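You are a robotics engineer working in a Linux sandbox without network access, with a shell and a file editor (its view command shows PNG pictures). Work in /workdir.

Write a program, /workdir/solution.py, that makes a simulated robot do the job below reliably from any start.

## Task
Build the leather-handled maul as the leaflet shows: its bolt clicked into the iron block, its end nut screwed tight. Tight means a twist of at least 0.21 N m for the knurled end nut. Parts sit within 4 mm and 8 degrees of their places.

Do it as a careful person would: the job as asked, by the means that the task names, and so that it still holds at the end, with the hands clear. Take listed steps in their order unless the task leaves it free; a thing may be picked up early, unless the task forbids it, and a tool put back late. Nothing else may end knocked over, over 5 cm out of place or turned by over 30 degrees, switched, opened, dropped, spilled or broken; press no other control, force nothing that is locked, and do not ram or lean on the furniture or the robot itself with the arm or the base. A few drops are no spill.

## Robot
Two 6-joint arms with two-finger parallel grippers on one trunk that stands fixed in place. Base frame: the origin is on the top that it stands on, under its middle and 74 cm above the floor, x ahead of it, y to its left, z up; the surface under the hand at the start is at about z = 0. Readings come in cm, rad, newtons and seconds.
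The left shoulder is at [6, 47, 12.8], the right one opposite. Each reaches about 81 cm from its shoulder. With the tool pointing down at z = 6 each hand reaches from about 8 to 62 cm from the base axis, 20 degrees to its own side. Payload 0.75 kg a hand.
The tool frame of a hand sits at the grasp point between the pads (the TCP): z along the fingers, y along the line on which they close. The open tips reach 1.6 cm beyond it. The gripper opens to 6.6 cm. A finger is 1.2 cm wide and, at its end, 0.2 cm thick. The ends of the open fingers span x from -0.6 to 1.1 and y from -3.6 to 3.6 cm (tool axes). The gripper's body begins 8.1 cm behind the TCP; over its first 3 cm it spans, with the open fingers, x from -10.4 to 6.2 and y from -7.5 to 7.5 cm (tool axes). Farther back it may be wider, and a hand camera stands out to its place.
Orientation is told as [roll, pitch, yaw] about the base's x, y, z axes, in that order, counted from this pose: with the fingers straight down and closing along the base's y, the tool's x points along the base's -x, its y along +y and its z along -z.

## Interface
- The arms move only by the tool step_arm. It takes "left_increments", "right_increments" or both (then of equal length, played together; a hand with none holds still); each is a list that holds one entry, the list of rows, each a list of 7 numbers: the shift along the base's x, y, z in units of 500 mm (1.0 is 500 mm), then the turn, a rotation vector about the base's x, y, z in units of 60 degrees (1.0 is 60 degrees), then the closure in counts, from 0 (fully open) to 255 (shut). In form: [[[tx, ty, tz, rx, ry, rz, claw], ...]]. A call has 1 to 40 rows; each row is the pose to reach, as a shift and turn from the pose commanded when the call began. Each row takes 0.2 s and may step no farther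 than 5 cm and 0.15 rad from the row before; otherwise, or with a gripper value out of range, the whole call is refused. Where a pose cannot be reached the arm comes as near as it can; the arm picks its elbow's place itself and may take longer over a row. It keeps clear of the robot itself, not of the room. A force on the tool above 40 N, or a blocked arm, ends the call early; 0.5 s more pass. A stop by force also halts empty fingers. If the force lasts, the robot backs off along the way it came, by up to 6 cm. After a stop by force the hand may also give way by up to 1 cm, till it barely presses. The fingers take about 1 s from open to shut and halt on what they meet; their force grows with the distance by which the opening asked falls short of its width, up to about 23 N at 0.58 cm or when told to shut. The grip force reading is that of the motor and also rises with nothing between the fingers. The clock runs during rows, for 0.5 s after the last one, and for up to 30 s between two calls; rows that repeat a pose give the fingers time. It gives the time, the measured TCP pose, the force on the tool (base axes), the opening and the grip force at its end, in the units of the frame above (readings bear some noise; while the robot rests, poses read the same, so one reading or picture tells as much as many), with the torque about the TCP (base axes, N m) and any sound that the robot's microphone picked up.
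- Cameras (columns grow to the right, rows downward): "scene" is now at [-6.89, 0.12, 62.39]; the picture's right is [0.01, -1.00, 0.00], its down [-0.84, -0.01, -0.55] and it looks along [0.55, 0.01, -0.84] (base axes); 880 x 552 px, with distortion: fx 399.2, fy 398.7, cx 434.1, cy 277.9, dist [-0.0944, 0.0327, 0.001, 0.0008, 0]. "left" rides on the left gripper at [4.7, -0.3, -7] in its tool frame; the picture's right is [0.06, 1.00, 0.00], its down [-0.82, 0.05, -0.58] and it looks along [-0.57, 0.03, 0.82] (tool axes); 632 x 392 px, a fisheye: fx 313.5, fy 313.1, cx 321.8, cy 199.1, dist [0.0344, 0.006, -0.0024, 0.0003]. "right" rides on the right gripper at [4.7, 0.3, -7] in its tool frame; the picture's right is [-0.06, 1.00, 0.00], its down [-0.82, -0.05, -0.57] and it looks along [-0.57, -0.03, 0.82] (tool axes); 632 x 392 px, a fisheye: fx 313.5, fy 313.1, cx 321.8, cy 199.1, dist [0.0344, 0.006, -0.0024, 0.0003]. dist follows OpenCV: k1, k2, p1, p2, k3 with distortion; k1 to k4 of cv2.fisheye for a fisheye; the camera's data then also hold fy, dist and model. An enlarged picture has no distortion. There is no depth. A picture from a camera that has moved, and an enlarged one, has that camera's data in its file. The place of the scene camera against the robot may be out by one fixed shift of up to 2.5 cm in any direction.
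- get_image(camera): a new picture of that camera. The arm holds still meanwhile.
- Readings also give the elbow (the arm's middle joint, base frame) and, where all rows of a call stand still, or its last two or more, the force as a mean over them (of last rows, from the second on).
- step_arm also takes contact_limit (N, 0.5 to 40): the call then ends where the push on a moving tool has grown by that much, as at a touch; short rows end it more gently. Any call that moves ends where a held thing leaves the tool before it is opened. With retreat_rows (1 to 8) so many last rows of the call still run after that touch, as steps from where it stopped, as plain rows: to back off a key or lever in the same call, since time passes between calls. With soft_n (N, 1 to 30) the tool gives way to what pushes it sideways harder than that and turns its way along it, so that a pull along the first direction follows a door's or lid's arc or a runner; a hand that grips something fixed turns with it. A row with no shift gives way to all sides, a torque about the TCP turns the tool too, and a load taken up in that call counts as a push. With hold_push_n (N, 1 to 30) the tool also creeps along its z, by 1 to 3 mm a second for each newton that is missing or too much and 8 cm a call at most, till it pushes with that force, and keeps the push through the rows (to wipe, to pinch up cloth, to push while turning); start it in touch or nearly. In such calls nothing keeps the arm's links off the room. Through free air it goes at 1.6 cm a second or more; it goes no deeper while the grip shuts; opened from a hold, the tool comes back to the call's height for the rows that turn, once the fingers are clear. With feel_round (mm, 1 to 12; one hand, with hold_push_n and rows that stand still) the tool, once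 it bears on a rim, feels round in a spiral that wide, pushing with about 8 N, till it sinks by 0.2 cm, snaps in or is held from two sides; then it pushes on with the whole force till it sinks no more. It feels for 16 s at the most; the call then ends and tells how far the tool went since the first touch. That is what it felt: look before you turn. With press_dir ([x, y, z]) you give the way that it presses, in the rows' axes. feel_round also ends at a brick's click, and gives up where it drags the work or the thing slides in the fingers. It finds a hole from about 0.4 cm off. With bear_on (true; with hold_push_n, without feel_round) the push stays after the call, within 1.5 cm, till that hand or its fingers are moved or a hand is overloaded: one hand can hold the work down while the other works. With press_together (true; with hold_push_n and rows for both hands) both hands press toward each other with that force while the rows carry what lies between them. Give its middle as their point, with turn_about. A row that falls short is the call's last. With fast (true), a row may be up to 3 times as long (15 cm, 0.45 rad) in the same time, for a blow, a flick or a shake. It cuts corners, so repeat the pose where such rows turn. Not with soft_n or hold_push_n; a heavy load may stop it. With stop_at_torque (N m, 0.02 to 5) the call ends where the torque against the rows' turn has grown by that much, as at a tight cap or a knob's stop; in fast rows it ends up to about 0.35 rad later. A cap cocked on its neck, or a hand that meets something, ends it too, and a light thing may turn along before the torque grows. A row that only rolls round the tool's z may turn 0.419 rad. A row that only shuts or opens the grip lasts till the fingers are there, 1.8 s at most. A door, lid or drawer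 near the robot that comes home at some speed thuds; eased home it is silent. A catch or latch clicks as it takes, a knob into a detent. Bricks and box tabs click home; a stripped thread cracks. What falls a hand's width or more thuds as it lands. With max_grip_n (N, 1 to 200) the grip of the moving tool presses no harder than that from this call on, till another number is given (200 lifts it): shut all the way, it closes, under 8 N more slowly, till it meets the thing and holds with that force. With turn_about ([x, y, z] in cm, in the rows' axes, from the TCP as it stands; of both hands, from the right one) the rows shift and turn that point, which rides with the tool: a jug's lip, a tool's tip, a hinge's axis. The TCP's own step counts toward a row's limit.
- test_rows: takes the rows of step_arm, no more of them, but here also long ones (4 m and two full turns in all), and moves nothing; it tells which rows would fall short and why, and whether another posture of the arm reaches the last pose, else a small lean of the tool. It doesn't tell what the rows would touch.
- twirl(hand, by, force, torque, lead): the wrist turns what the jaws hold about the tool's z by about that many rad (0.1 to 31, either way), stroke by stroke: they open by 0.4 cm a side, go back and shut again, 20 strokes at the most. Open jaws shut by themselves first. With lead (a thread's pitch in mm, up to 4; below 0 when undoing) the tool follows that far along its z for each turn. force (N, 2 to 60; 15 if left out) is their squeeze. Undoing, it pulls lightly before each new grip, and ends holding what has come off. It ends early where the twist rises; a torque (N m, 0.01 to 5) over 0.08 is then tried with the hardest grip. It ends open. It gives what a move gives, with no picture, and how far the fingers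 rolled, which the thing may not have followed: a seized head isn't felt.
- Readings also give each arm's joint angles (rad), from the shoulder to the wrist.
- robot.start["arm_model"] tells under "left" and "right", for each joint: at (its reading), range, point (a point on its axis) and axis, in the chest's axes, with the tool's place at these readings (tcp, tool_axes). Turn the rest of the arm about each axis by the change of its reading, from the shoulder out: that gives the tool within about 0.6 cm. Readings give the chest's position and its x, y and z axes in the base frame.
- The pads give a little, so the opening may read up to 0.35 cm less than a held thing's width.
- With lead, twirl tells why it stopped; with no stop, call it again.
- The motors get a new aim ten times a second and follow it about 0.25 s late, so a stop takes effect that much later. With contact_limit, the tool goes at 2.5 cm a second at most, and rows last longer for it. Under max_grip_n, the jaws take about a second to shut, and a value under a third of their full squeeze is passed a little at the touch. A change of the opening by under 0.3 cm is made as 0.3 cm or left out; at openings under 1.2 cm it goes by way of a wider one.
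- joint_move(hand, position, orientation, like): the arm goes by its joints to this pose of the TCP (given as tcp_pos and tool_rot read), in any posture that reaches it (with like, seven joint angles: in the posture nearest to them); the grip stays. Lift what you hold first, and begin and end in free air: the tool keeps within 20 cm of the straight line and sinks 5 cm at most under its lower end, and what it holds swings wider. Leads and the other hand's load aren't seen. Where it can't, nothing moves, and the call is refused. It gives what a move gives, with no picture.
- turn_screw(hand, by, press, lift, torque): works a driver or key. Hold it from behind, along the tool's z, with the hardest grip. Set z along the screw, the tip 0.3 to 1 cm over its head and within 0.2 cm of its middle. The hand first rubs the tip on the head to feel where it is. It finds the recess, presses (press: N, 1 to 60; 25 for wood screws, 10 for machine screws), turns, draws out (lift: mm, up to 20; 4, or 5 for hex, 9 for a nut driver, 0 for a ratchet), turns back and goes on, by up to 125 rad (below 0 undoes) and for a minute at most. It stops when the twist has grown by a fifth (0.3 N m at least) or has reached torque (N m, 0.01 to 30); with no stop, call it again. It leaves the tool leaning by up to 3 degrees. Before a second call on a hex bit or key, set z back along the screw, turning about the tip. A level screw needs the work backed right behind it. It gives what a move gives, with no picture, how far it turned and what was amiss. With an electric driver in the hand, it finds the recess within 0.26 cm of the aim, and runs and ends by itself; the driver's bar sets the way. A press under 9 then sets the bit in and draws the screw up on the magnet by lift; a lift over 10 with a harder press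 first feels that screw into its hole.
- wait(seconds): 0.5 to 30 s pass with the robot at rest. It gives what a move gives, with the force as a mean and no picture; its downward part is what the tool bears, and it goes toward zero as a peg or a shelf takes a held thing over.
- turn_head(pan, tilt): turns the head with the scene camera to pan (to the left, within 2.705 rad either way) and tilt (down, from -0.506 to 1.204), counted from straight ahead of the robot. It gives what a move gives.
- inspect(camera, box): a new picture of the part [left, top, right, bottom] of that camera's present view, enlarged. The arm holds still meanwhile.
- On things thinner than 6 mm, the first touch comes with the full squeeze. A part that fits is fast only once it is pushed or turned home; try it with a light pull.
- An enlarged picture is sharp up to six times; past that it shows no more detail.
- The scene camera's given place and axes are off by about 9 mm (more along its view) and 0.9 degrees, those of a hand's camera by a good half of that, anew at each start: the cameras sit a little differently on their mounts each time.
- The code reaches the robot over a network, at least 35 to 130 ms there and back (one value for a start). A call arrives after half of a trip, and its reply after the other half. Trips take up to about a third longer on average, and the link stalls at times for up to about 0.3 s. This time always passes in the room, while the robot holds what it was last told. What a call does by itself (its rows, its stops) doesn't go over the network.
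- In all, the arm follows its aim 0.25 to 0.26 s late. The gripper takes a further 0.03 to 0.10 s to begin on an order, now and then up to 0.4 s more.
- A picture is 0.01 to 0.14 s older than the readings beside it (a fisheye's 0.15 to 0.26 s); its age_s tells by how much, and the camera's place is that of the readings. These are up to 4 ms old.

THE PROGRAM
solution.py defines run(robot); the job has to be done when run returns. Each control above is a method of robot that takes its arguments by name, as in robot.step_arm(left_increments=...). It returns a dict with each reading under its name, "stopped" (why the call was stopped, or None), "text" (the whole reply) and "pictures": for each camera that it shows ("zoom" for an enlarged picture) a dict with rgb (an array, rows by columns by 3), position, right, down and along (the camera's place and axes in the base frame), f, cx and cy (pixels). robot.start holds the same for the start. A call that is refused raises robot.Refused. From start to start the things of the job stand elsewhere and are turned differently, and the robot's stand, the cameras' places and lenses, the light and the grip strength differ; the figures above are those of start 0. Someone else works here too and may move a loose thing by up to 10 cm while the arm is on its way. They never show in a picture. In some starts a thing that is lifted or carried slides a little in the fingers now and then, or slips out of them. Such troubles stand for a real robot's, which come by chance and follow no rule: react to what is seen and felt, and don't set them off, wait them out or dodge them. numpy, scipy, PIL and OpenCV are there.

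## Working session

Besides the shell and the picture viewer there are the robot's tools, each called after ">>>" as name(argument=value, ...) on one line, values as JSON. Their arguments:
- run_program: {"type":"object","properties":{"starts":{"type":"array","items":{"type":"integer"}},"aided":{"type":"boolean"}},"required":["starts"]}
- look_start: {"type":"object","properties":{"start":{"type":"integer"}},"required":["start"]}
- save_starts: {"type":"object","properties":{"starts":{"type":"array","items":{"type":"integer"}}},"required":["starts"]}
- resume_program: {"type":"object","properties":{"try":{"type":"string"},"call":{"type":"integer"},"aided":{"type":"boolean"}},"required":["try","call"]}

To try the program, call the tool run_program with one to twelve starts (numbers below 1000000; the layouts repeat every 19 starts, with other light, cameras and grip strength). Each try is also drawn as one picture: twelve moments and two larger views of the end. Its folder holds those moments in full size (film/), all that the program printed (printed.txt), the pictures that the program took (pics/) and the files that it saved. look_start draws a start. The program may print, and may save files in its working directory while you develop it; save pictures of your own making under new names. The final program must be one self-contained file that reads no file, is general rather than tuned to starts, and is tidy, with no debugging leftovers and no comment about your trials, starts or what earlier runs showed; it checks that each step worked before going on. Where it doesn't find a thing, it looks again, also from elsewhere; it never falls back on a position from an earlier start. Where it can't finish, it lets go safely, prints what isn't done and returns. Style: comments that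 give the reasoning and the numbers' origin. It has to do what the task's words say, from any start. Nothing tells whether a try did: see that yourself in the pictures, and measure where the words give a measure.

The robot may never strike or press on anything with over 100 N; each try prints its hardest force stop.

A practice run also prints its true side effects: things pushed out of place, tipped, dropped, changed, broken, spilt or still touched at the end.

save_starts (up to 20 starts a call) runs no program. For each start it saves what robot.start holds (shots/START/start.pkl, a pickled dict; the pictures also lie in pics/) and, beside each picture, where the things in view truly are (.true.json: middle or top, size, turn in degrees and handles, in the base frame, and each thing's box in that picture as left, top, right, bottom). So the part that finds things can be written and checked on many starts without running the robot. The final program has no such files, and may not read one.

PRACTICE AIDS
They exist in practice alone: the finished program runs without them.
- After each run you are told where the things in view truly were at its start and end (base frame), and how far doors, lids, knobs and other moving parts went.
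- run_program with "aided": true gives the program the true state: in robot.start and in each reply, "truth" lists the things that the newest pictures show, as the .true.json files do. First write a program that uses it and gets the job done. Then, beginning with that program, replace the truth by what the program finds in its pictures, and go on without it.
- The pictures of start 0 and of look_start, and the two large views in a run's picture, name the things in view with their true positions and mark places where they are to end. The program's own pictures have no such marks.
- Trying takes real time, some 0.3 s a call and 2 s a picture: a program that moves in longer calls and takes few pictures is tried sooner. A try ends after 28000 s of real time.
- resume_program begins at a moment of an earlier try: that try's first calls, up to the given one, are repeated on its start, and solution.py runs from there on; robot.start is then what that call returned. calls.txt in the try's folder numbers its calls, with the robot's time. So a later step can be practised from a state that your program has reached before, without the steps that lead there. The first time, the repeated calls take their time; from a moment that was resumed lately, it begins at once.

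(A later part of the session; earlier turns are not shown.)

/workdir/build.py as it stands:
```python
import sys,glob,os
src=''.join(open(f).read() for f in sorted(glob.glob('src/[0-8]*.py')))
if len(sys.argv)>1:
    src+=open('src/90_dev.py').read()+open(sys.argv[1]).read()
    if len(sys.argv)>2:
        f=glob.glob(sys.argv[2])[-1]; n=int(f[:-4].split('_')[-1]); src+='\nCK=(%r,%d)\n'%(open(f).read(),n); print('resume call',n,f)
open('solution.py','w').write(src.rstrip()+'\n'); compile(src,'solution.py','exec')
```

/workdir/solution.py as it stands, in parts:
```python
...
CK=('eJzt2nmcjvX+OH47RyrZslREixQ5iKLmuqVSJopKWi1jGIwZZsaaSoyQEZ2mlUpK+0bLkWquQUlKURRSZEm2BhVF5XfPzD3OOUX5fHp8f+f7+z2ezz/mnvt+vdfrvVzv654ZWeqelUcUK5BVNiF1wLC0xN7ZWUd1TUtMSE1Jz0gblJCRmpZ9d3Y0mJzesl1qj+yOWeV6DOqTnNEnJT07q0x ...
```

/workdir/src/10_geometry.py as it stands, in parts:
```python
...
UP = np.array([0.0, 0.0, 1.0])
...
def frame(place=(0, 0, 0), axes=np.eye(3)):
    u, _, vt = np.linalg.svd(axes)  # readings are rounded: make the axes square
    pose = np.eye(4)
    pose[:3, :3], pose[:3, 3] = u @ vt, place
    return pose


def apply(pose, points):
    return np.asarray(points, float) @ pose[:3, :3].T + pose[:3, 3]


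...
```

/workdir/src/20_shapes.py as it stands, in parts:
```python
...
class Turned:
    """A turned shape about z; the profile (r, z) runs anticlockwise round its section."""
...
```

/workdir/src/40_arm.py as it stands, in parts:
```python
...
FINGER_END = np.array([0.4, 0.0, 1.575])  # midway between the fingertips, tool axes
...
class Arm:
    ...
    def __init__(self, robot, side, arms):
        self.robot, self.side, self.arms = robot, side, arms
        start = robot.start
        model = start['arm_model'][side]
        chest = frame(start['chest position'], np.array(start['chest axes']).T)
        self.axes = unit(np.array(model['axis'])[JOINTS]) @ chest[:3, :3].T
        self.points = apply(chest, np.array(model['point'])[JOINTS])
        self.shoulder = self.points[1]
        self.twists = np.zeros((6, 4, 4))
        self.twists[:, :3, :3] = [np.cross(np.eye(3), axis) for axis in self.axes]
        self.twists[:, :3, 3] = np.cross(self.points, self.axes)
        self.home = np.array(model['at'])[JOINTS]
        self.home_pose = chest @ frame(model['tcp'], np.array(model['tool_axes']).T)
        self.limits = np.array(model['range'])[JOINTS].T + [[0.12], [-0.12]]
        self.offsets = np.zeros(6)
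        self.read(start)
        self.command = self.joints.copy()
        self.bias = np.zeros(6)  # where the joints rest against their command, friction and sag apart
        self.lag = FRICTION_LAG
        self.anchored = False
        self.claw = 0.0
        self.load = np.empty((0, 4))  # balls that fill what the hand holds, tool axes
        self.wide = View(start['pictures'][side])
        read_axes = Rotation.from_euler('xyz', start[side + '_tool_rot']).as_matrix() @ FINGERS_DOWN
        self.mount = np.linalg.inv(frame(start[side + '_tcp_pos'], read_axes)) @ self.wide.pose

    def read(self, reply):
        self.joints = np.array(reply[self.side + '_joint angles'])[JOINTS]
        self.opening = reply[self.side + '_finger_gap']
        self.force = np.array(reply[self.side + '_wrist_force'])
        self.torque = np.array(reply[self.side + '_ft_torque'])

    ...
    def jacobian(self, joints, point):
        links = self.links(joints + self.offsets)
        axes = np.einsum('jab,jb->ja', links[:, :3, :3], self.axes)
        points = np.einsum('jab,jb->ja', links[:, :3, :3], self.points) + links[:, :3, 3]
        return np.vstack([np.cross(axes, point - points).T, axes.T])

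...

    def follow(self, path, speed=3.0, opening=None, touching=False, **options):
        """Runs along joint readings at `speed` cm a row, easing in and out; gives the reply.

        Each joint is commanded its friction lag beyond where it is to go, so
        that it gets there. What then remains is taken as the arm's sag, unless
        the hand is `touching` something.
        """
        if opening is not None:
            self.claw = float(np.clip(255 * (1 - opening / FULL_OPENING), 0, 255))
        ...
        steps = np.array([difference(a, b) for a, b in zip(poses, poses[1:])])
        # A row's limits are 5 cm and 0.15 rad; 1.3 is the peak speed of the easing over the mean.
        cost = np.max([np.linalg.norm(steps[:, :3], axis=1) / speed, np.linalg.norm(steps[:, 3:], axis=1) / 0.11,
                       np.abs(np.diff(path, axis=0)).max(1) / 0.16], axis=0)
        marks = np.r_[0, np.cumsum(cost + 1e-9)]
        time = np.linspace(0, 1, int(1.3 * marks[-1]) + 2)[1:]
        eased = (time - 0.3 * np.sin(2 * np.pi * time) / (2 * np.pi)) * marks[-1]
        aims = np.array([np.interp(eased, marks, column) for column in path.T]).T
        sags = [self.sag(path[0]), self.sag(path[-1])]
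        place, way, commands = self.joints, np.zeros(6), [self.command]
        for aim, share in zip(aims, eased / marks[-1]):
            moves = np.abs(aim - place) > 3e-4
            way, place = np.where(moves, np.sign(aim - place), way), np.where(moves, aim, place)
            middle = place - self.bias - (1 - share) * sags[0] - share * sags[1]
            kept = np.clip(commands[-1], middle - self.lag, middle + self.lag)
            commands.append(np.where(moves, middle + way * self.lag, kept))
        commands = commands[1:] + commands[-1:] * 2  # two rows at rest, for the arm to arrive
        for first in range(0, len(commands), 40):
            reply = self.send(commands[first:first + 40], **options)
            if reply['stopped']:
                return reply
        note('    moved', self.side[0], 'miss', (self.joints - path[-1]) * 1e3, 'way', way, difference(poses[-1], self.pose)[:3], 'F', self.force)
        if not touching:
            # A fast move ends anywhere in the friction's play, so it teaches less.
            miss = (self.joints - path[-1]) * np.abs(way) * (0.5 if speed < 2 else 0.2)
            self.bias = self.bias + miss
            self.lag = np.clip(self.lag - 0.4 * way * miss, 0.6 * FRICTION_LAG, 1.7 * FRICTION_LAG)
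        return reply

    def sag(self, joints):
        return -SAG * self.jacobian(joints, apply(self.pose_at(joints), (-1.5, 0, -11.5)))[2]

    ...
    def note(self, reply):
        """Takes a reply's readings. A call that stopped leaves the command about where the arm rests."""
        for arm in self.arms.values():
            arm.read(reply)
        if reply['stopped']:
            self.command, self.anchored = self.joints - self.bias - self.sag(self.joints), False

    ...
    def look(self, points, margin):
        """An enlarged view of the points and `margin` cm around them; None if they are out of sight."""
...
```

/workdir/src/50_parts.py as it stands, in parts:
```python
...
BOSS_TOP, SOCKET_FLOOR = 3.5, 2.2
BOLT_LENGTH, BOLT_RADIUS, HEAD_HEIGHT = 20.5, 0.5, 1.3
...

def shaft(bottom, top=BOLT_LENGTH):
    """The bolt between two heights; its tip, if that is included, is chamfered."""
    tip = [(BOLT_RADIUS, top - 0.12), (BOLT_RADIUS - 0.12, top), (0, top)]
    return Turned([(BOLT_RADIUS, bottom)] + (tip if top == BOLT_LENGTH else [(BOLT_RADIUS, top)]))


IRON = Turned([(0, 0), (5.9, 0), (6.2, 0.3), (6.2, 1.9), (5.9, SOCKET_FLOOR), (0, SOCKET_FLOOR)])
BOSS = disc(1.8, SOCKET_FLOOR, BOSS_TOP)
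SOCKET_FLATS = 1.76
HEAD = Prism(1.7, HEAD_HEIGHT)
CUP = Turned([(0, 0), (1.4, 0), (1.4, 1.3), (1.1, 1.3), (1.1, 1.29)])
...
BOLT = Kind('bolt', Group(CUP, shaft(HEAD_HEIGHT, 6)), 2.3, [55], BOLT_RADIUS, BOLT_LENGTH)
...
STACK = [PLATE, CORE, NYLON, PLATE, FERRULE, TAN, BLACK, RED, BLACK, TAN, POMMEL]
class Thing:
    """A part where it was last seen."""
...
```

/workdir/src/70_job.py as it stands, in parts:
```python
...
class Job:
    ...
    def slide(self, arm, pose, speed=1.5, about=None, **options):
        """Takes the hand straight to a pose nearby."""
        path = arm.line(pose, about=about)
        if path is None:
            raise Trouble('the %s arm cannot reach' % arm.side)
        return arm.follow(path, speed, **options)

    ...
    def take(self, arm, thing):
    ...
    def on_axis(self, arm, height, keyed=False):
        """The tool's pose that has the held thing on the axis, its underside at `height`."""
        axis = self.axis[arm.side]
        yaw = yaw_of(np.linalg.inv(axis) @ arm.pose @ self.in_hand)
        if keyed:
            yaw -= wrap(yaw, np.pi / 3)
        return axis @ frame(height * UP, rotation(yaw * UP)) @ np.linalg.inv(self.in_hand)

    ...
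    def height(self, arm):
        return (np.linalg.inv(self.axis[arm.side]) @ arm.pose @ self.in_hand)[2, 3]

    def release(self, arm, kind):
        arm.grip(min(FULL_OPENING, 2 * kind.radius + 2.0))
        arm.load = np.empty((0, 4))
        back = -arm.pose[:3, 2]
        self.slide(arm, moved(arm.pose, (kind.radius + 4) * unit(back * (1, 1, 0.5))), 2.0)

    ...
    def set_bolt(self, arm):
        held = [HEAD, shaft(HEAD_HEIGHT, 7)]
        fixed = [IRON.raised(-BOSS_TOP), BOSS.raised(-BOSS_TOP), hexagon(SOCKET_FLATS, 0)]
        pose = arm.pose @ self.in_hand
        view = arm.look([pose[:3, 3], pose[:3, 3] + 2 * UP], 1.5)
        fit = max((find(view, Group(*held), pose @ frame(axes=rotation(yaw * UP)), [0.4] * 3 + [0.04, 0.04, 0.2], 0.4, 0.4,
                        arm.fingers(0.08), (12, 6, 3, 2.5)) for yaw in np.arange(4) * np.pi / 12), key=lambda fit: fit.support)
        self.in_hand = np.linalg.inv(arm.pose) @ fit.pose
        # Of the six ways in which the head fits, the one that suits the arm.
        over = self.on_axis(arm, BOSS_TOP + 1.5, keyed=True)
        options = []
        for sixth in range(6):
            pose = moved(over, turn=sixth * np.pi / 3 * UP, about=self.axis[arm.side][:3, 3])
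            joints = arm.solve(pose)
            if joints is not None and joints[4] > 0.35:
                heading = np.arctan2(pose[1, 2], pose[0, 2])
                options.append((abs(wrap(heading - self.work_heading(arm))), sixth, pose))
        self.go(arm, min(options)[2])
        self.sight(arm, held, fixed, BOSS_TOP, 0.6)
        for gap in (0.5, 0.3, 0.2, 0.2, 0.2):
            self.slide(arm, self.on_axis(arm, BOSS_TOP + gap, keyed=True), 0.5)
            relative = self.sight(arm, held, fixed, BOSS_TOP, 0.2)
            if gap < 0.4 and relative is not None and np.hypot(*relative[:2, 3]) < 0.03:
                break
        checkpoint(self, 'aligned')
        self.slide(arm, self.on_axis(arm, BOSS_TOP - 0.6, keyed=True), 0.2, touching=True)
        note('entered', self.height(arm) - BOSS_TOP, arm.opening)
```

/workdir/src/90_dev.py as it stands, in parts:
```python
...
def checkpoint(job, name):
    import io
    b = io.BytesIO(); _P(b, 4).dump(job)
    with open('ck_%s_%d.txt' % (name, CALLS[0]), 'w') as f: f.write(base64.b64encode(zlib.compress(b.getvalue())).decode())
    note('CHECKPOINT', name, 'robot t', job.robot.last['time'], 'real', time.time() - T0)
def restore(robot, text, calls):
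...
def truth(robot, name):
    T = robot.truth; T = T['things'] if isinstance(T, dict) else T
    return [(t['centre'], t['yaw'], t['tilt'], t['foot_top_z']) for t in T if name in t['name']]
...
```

View /workdir/tmp/a.png

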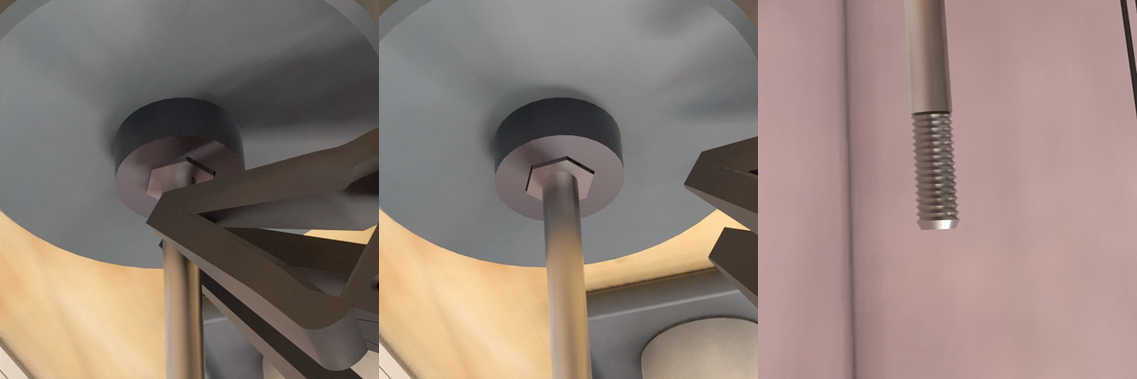

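```bash
cd /workdir
python3 - <<'E'
s=open('src/40_arm.py').read()
s=s.replace("SAG = ","STIFFNESS = np.array([130.0, 265, 227, 65, 140, 15])  # N m/rad: the force readings against the joints' give\nSAG = ",1)
s=s.replace("opening=None, touching=False, **options):","opening=None, touching=False, push=0.0, **options):")
s=s.replace("        commands = commands[1:] + commands[-1:] * 2  # two rows at rest, for the arm to arrive\n","""        commands = commands[1:] + commands[-1:] * 2  # two rows at rest, for the arm to arrive
        # A command that merely lies lower would also push sideways; this one pushes straight down.
        give = -self.jacobian(path[-1], apply(poses[-1], FINGER_END))[2] / 100 / STIFFNESS
        pushes = np.interp(np.arange(len(commands)), [-1, 2], [self.push, push])
        commands, self.push = list(commands + np.outer(pushes, give)), push
""")
s=s.replace("np.zeros(6), [self.command]\n        for aim","np.zeros(6), [self.command - self.push * give]\n        for aim")
l="""        # A command that merely lies lower would also push sideways; this one pushes straight down.
        give = -self.jacobian(path[-1], apply(poses[-1], FINGER_END))[2] / 100 / STIFFNESS
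"""
s=s.replace(l,""); s=s.replace("        sags = [self.sag",l+"        sags = [self.sag")
s=s.replace("        self.claw = 0.0\n","        self.claw, self.push = 0.0, 0.0\n")
s=s.replace("self.command, self.anchored = self.joints - self.bias - self.sag(self.joints), False","self.command, self.anchored, self.push = self.joints - self.bias - self.sag(self.joints), False, 0.0")
open('src/40_arm.py','w').write(s)
s=open('src/50_parts.py').read()
a=s.index("def shaft("); b=s.index("IRON = ")
s=s[:a]+'''def shaft(bottom, top=BOLT_LENGTH):
    """The bolt between two heights. Its last 2.7 cm are threaded, which makes it a little thinner."""
    thread = BOLT_LENGTH - 2.7
    profile = [(BOLT_RADIUS, z) for z in (bottom, min(top, thread)) if bottom < thread]
    if top > thread:
        profile += [(0.46, max(bottom, thread)), (0.46, top - 0.2), (0.48, top - 0.12), (0.38, top), (0, top)]
    return Turned(profile)


'''+s[b:]
open('src/50_parts.py','w').write(s)
s=open('src/70_job.py').read()
s=s.replace("""        note('entered', self.height(arm) - BOSS_TOP, arm.opening)
""","""        note('entered', self.height(arm) - BOSS_TOP, arm.opening)
        self.slide(arm, self.on_axis(arm, SOCKET_FLOOR, keyed=True), 0.3, touching=True)
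        for push in (8, 14, 20, 26, 32):
            reply = self.slide(arm, arm.pose, touching=True, push=push)
            note('push', push, reply.get('heard'), self.height(arm), truth(self.robot, 'bolt'))
            if reply.get('heard'):
                break
        self.slide(arm, arm.pose, touching=True)
        self.release(arm, BOLT)
        self.room.things.append(Thing(BOLT, self.axis[arm.side] @ frame(SOCKET_FLOOR * UP)))
""")
open('src/70_job.py','w').write(s)
E
cat > x3.py <<'E'
def experiment(robot):
    job = restore(robot, *CK); L, R = job.arms['left'], job.arms['right']
    for a in (L, R): a.push = 0.0
    loose = [t for t in job.room.things]
    job.room.things.append(Thing(BOLT, job.axis['left'] @ frame(SOCKET_FLOOR * UP)))
    for i, k in enumerate(STACK[:5]):
        th = next(t for t in loose if t.kind is k); loose.remove(th)
        job.take(L, th); checkpoint(job, 'took%d' % i); job.thread(L, k)
        R.look(job.block.place + np.array([[0, 0, job.stack[-1][1] + z] for z in (-2, 4)]), 2.5)
        note(truth(robot, k.name.split()[0]), truth(robot, 'bolt'), truth(robot, 'iron'))
        checkpoint(job, 'part%d' % i)
E
python3 build.py x3.py 'runs/012_start0/ck_set*'
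```

```text
resume call 62 runs/012_start0/ck_set_62.txt
```

>>> resume_program(try="012_start0", call=62, aided=true)

```text
start 0: the program ran to its end; ended at 295 s after 110 calls; force stops 0; side effects: none; picture: runs/013_start0/film.png
truly, at the start (base frame, cm): iron block middle [37.7, -1.3, 1.8], turned 153.0 degrees; nylon maul head middle [35.6, 14.7, 3.2], turned -91.0 degrees; brass end plate middle [26.5, 29.3, 0.9], turned -91.0 degrees; brass end plate middle [26.4, 21.3, 0.9], turned -91.0 degrees; silver ferrule middle [26.3, 13.8, 1.2], turned -91.0 degrees; steel core weight middle [35.9, 21.7, 3.1], turned -91.0 degrees; tan leather grip ring middle [34.8, -16.5, 1.2], turned -90.0 degrees; black leather grip ring middle [26.3, -16.5, 1.2], turned -90.0 degrees; black leather grip ring middle [34.8, -30.5, 1.2], turned -90.0 degrees; red leather grip ring middle [34.8, -23.5, 1.2], turned -90.0 degrees; tan leather grip ring middle [26.3, -23.5, 1.2], turned -90.0 degrees; brass pommel middle [26.3, -31.0, 1.1], turned -90.0 degrees; long hex bolt middle [36.0, 29.2, 10.6], turned -91.0 degrees; knurled end nut middle [30.8, -37.0, 1.4], turned -90.0 degrees; head parts tray middle [30.9, 21.8, 0.9], turned -91.0 degrees; grip parts tray middle [30.3, -26.5, 0.7], turned -90.0 degrees
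truly, at the end (base frame, cm): iron block middle [37.7, -1.3, 1.8], turned 153.0 degrees; nylon maul head middle [37.8, -1.3, 7.3], turned -101.0 degrees; brass end plate middle [37.8, -1.3, 4.1], turned -34.0 degrees; brass end plate middle [37.8, -1.3, 10.6], turned -16.0 degrees; silver ferrule middle [37.8, -1.3, 11.8], turned -104.0 degrees; tan leather grip ring middle [34.8, -16.5, 1.2], turned -90.0 degrees; black leather grip ring middle [26.3, -16.5, 1.2], turned -90.0 degrees; black leather grip ring middle [34.8, -30.5, 1.2], turned -90.0 degrees; red leather grip ring middle [34.8, -23.5, 1.2], turned -90.0 degrees; tan leather grip ring middle [26.3, -23.5, 1.2], turned -90.0 degrees; brass pommel middle [26.3, -31.0, 1.1], turned -90.0 degrees; long hex bolt middle [37.7, -1.3, 12.4], turned -87.0 degrees; knurled end nut middle [30.8, -37.0, 1.4], turned -90.0 degrees; grip parts tray middle [30.3, -26.5, 0.7], turned -90.0 degrees; head parts tray middle [30.9, 21.8, 0.9], turned -91.0 degrees; leaflet middle [57.8, -4.4, 13.3], turned -90.0 degrees
```

```bash
cd /workdir; grep -v -E '  find|moved' runs/013*/notes.txt | sed 's/np.True_/1/g; s/np.False_/0/g' | cut -c1-190
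```

```text
[68] at grasp [ 0.04  0.02  0.01 -0.   -0.   -0.  ]
[69] gap 5.12 F [-3.7  1.9  0.8]
[70] lifted 5.12 F [ 0.  -0.8 -4.4]
[70] CHECKPOINT took0 robot t 124.0 real 52.79
[73] sight [1, 1, 1, 1] rel [ 0.59 -0.07  2.07] lean [-0.11 -0.  ] yaw -6.44 hand [1.32 0.01 1.33] post [37.67 -0.74 22.75] [ 0.28 -0.18]
[76] sight [1, 1, 1, 1] rel [0.23 0.02 0.79] lean [-0.75 -0.62] yaw -6.53 hand [1.22 0.02 1.53] post [37.86 -0.89 22.63] [-0.21 -0.58]
[79] sight [1, 1, 1, 1] rel [0.1  0.04 0.15] lean [-0.34  0.44] yaw -6.36 hand [1.23 0.02 1.51] post [37.89 -0.78 22.67] [-0.15 -0.33]
[82] sight [1, 1, 1, 1] rel [-0.07  0.06 -0.26] lean [-0.29  0.7 ] yaw -6.33 hand [1.25 0.02 1.5 ] post [37.83 -0.76 22.76] [-0.27  0.05]
[83] entered -0.71 5.12
[84] lowered 0.18 5.12
[87] [([37.8, -1.3, 4.1], -34.0, 0, [3.6, 4.5]), ([26.4, 21.3, 0.9], -91.0, 0, [0.4, 1.3]), ([30.8, -37.0, 1.4], -90.0, 0, [0.4, 2.3])] [([37.7, -1.3, 12.4], -87.0, 0, [2.2, 22.7])] [([37.7,
[87] CHECKPOINT part0 robot t 148.3 real 96.66
[92] at grasp [-0.11  0.04 -0.12  0.   -0.   -0.  ]
[93] gap 3.02 F [-3.8  4.   5.2]
[94] lifted 3.02 F [ 0.4 -0.2 -6.9]
[94] CHECKPOINT took1 robot t 165.0 real 119.2
[97] sight [1, 1, 1, 1] rel [0.25 0.21 2.23] lean [ 0.16 -0.39] yaw -21.78 hand [2.65 0.02 2.46] post [37.73 -0.7  22.64] [-0.  -0.1]
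[100] sight [1, 1, 1, 1] rel [0.18 0.14 0.41] lean [-0.4  -0.18] yaw -21.8 hand [2.72 0.01 2.28] post [37.55 -0.61 22.76] [ 0.09 -0.1 ]
[103] sight [1, 1, 1, 1] rel [ 0.08  0.   -0.03] lean [-0.5  0.5] yaw -22.07 hand [2.68 0.02 2.35] post [37.6  -0.65 22.88] [-0.07  0.  ]
[106] sight [1, 1, 1, 1] rel [-0.07  0.02 -0.03] lean [-0.04  0.05] yaw -22.09 hand [2.67 0.02 2.41] post [37.61 -0.71 22.82] [-0.11  0.1 ]
[107] entered -0.55 3.02
[108] lowered 0.35 2.98
[111] [([37.8, -1.4, 7.2], -45.0, 0, [4.5, 9.9])] [([37.7, -1.3, 12.4], -87.0, 0, [2.2, 22.7])] [([37.7, -1.3, 1.8], 153.0, 0, [0.0, 3.5])]
[111] CHECKPOINT part1 robot t 189.7 real 171.54
[116] at grasp [ 0.02 -0.    0.05 -0.    0.   -0.  ]
[117] gap 5.38 F [-1.4  2.4  1. ]
[118] lifted 5.38 F [ 0.3 -0.3 -5.4]
[118] CHECKPOINT took2 robot t 202.1 real 192.04
[121] sight [1, 1, 1, 1] rel [ 0.16 -0.12  2.27] lean [ 0.71 -0.16] yaw -13.7 hand [2.78 0.02 2.43] post [37.77 -0.74 22.66] [0.12 0.06]
[124] sight [1, 1, 1, 1] rel [-0.04 -0.03  0.75] lean [0.2  0.13] yaw -13.95 hand [2.79 0.01 2.38] post [37.7  -0.73 22.75] [0.27 0.01]
[125] entered -0.83 5.38
[128] sight [1, 1, 1, 1] rel [ 0.13 -0.08  0.57] lean [-0.23  0.05] yaw -13.31 hand [2.77 0.02 2.52] post [37.8  -0.81  9.78] [0.16 0.12]
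[130] lowered 0.09 5.38
[133] [([37.8, -1.3, 7.3], -101.0, 0, [4.5, 10.1])] [([37.7, -1.3, 12.4], -87.0, 0, [2.2, 22.7])] [([37.7, -1.3, 1.8], 153.0, 0, [0.0, 3.5])]
[133] CHECKPOINT part2 robot t 224.8 real 235.15
[138] at grasp [-0.01  0.08  0.18 -0.01 -0.   -0.  ]
[139] gap 5.12 F [-4.5  3.6  4.8]
[140] lifted 5.12 F [ 0.9 -0.2 -6.5]
[140] CHECKPOINT took3 robot t 242.6 real 261.79
[143] sight [1, 1, 1, 1] rel [0.41 0.09 2.39] lean [ 0.88 -0.64] yaw 4.82 hand [1.38 0.04 1.54] post [37.7  -0.77 22.66] [ 0.43 -0.3 ]
[146] sight [1, 1, 1, 1] rel [0.28 0.12 0.48] lean [-0.57 -0.01] yaw 4.79 hand [1.3  0.06 1.73] post [37.96 -0.79 22.67] [ 0.16 -0.08]
[149] sight [1, 1, 1, 1] rel [0.03 0.05 0.15] lean [-0.08  0.1 ] yaw 4.69 hand [1.3  0.06 1.73] post [37.94 -0.83 22.69] [ 0.02 -0.12]
[150] entered -0.48 5.0
[151] lowered 0.04 5.0
[154] [([37.8, -1.3, 4.1], -34.0, 0, [3.6, 4.5]), ([37.8, -1.3, 10.6], -16.0, 0, [10.1, 11.0]), ([30.8, -37.0, 1.4], -90.0, 0, [0.4, 2.3])] [([37.7, -1.3, 12.4], -87.0, 0, [2.2, 22.7])] [([3
[154] CHECKPOINT part3 robot t 264.7 real 313.55
[159] at grasp [-0.02 -0.05  0.06 -0.   -0.   -0.  ]
[160] gap 4.17 F [-3.   5.9  4.2]
[161] lifted 4.17 F [ 0.3 -0.2 -4. ]
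[161] CHECKPOINT took4 robot t 277.0 real 333.49
[164] sight [1, 1, 1, 1] rel [-0.23 -0.06  2.1 ] lean [0.6  0.04] yaw -17.68 hand [1.17 0.03 1.48] post [37.79 -0.75 22.66] [ 0.37 -0.35]
[167] sight [1, 1, 1, 1] rel [-0.05 -0.04  0.65] lean [-0.12 -0.45] yaw -17.23 hand [1.09 0.04 1.66] post [37.97 -0.93 22.6 ] [-0.12 -0.68]
[168] entered -0.65 4.17
[169] lowered 0.17 4.17
[172] [([37.8, -1.3, 11.8], -104.0, 0, [11.0, 12.5])] [([37.7, -1.3, 12.4], -87.0, 0, [2.2, 22.7])] [([37.7, -1.3, 1.8], 153.0, 0, [0.0, 3.5])]
[172] CHECKPOINT part4 robot t 294.6 real 373.53
[172] END real 373.53 robot 294.6
```

```bash
cd /workdir && wc -l src/*.py && cat src/10_geometry.py src/20_shapes.py
```

```text
   82 src/10_geometry.py
  120 src/20_shapes.py
  177 src/30_vision.py
  261 src/40_arm.py
   87 src/50_parts.py
  126 src/60_room.py
  295 src/70_job.py
   80 src/90_dev.py
 1228 total
import cv2
import numpy as np
from scipy.spatial import ConvexHull
from scipy.spatial.transform import Rotation

# ------------------------------------------------------------------ geometry
# Lengths are in cm, angles in rad; a pose is a 4 x 4 matrix.

UP = np.array([0.0, 0.0, 1.0])
FINGERS_DOWN = np.diag([-1.0, 1.0, -1.0])  # tool axes at roll = pitch = yaw = 0


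def unit(v):
    return np.asarray(v, float) / np.linalg.norm(v, axis=-1, keepdims=True)


def rotation(vector):
    return cv2.Rodrigues(np.array(vector, float))[0]


def rotation_vector(matrix):
    return Rotation.from_matrix(matrix).as_rotvec()


def wrap(angle, period=2 * np.pi):
    return (angle + period / 2) % period - period / 2


def frame(place=(0, 0, 0), axes=np.eye(3)):
    u, _, vt = np.linalg.svd(axes)  # readings are rounded: make the axes square
    pose = np.eye(4)
    pose[:3, :3], pose[:3, 3] = u @ vt, place
    return pose


def apply(pose, points):
    return np.asarray(points, float) @ pose[:3, :3].T + pose[:3, 3]


def moved(pose, shift=(0, 0, 0), turn=(0, 0, 0), about=None):
    """The pose turned about a point (its own origin if none), then shifted."""
    about = pose[:3, 3] if about is None else about
    spin = rotation(turn)
    return frame(about + spin @ (pose[:3, 3] - about) + shift, spin @ pose[:3, :3])


def difference(start, end):
    """The shift and the turn, six numbers, that take one pose to another."""
    return np.r_[end[:3, 3] - start[:3, 3], rotation_vector(end[:3, :3] @ start[:3, :3].T)]


def hand_axes(heading, tilt):
    """Jaws level; the fingers lean by `tilt` from straight down toward `heading`."""
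    return rotation(heading * UP) @ rotation([0, -tilt, 0]) @ FINGERS_DOWN


def yaw_of(pose):
    return np.arctan2(pose[1, 0] - pose[0, 1], pose[0, 0] + pose[1, 1])


def lean_of(pose):
    return np.arccos(np.clip(pose[2, 2], -1, 1))


def hidden_by(solids, eye, points):
    """Which points lie in or behind any of the convex solids (corner points, margin)."""
    hidden = np.zeros(len(points), bool)
    for corners, margin in solids:
        planes = ConvexHull(corners).equations
        at_eye = planes[:, :3] @ eye + planes[:, 3] - margin
        slope = (points - eye) @ planes[:, :3].T
        crossing = -at_eye / np.where(np.abs(slope) < 1e-9, 1e-9, slope)
        enter = np.where(slope < 0, crossing, 0).max(1)
        leave = np.where(slope >= 0, crossing, 1).min(1)
        hidden |= np.maximum(enter, 0) < np.minimum(leave, 1)
    return hidden


def apply_each(poses, point):
    return poses[..., :3, :3] @ point + poses[..., :3, 3]


# -------------------------------------------------------------------- shapes
# A shape gives its visible edges, as points and tangents in its own frame,
# for an eye in that frame and a spacing of the points.


class Turned:
    """A turned shape about z; the profile (r, z) runs anticlockwise round its section."""

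    def __init__(self, profile, grooves=()):
        self.profile = np.array(profile, float)
        self.grooves = grooves
        self.radius = self.profile[:, 0].max()
        self.bottom, self.height = self.profile[:, 1].min(), self.profile[:, 1].max()

    def raised(self, by):
        return Turned(self.profile + (0, by), np.add(self.grooves, by))

    def corners(self):
        around = np.linspace(0, 2 * np.pi, 20, endpoint=False)
        return np.array([(r * np.cos(a), r * np.sin(a), z) for r, z in self.profile for a in around])

    def edges(self, eye, step):
        sides = np.diff(self.profile, axis=0)
        normals = unit(np.c_[sides[:, 1], -sides[:, 0]])
        distance, bearing = np.hypot(eye[0], eye[1]), np.arctan2(eye[1], eye[0])
        circles = [(self.radius, z, [(1, 0)]) for z in self.grooves]
        for k in range(1, len(self.profile) - 1):
            r, z = self.profile[k]
            upper = z > (self.bottom + self.height) / 2
            in_bore = normals[k - 1:k + 1, 0].min() < -0.1
            if not in_bore or (eye[2] > self.height if upper else eye[2] < self.bottom):
                circles.append((r, z, normals[k - 1:k + 1]))
        points, tangents = [np.empty((0, 3))], [np.empty((0, 3))]
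        for r, z, faces in circles:  # a circle shows where one of its two faces does
            count = max(16, int(2 * np.pi * r / step))
            a = (np.arange(count) + 0.5) * 2 * np.pi / count
            a = a[np.any([out * (distance * np.cos(a) - r) + up * (eye[2] - z) > 0
                          for out, up in faces], axis=0)] + bearing
            points.append(np.c_[r * np.cos(a), r * np.sin(a), np.full(len(a), z)])
            tangents.append(np.c_[-np.sin(a), np.cos(a), 0 * a])
        for (r, z), side, (out, up) in zip(self.profile, sides, normals):  # flanks, where the sight grazes
            count = int(np.hypot(*side) / step)
            grazing = (r - up * (eye[2] - z) / max(out, 1e-6)) / max(distance, 1e-6)
            if out > 0.3 and count >= 2 and abs(grazing) < 1:
                along = (r, z) + np.outer((np.arange(count) + 0.5) / count, side)
                for a in bearing + np.arccos(grazing) * np.array([1, -1]):
                    section = np.array([[np.cos(a), np.sin(a), 0], UP])
                    points.append(along @ section)
                    tangents.append(np.tile(unit(side) @ section, (count, 1)))
        return np.vstack(points), np.vstack(tangents)


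class Lines:
    """Straight edges that always show."""

    def __init__(self, segments):
        self.segments = np.array(segments, float)

    def edges(self, eye, step):
        points, tangents = [], []
        for a, b in self.segments:
            count = max(2, int(np.linalg.norm(b - a) / step))
            points.append(a + np.outer((np.arange(count) + 1) / (count + 1), b - a))
            tangents.append(np.tile(unit(b - a), (count, 1)))
        return np.vstack(points), np.vstack(tangents)


class Prism:
    """A hexagonal prism that stands on z = 0, with a corner on x."""

    def __init__(self, flats, height):
        self.foot, self.height = hexagon(flats, 0).segments, height

    def corners(self):
        return np.vstack([self.foot[:, 0], self.foot[:, 0] + self.height * UP])

    def edges(self, eye, step):
        middles, rise = self.foot.mean(1), self.height * UP
        facing = ((eye - middles) * middles).sum(1) > 0
        upright = [(a, a + rise) for a in self.foot[facing | np.roll(facing, 1), 0]]
        rims = [*self.foot[facing | (eye[2] < 0)], *self.foot[facing | (eye[2] > self.height)] + rise]
        return Lines(upright + rims).edges(eye, step)


class Group:
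    """Shapes in one frame; a solid one hides the edges of those listed before it."""

    def __init__(self, *shapes):
        self.shapes = shapes

    def edges(self, eye, step):
        points, tangents = np.empty((0, 3)), np.empty((0, 3))
        for shape in self.shapes:
            if not isinstance(shape, Lines):
                shown = ~hidden_by([(shape.corners(), -0.01)], eye, points)
                points, tangents = points[shown], tangents[shown]
            new = shape.edges(eye, step)
            points, tangents = np.vstack([points, new[0]]), np.vstack([tangents, new[1]])
        return points, tangents


def bored(outside, bore=0.53, grooves=()):
    """A turned part with a through hole, whose mouths are chamfered by 0.6 mm."""
    top = outside[-1][1]
    return Turned([(bore, 0.07), (bore, 0.06), (bore + 0.06, 0), *outside,
                   (bore + 0.06, top), (bore, top - 0.06), (bore, top - 0.07)], grooves)


def tube(radius, height, chamfer, **options):
    return bored([(radius - chamfer, 0), (radius, chamfer),
                  (radius, height - chamfer), (radius - chamfer, height)], **options)


def hexagon(flats, z):
    """A hexagon with a corner on x."""
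    corners = [(flats / 3 ** 0.5 * np.cos(a), flats / 3 ** 0.5 * np.sin(a), z)
               for a in np.arange(7) * np.pi / 3]
    return Lines(list(zip(corners, corners[1:])))
```

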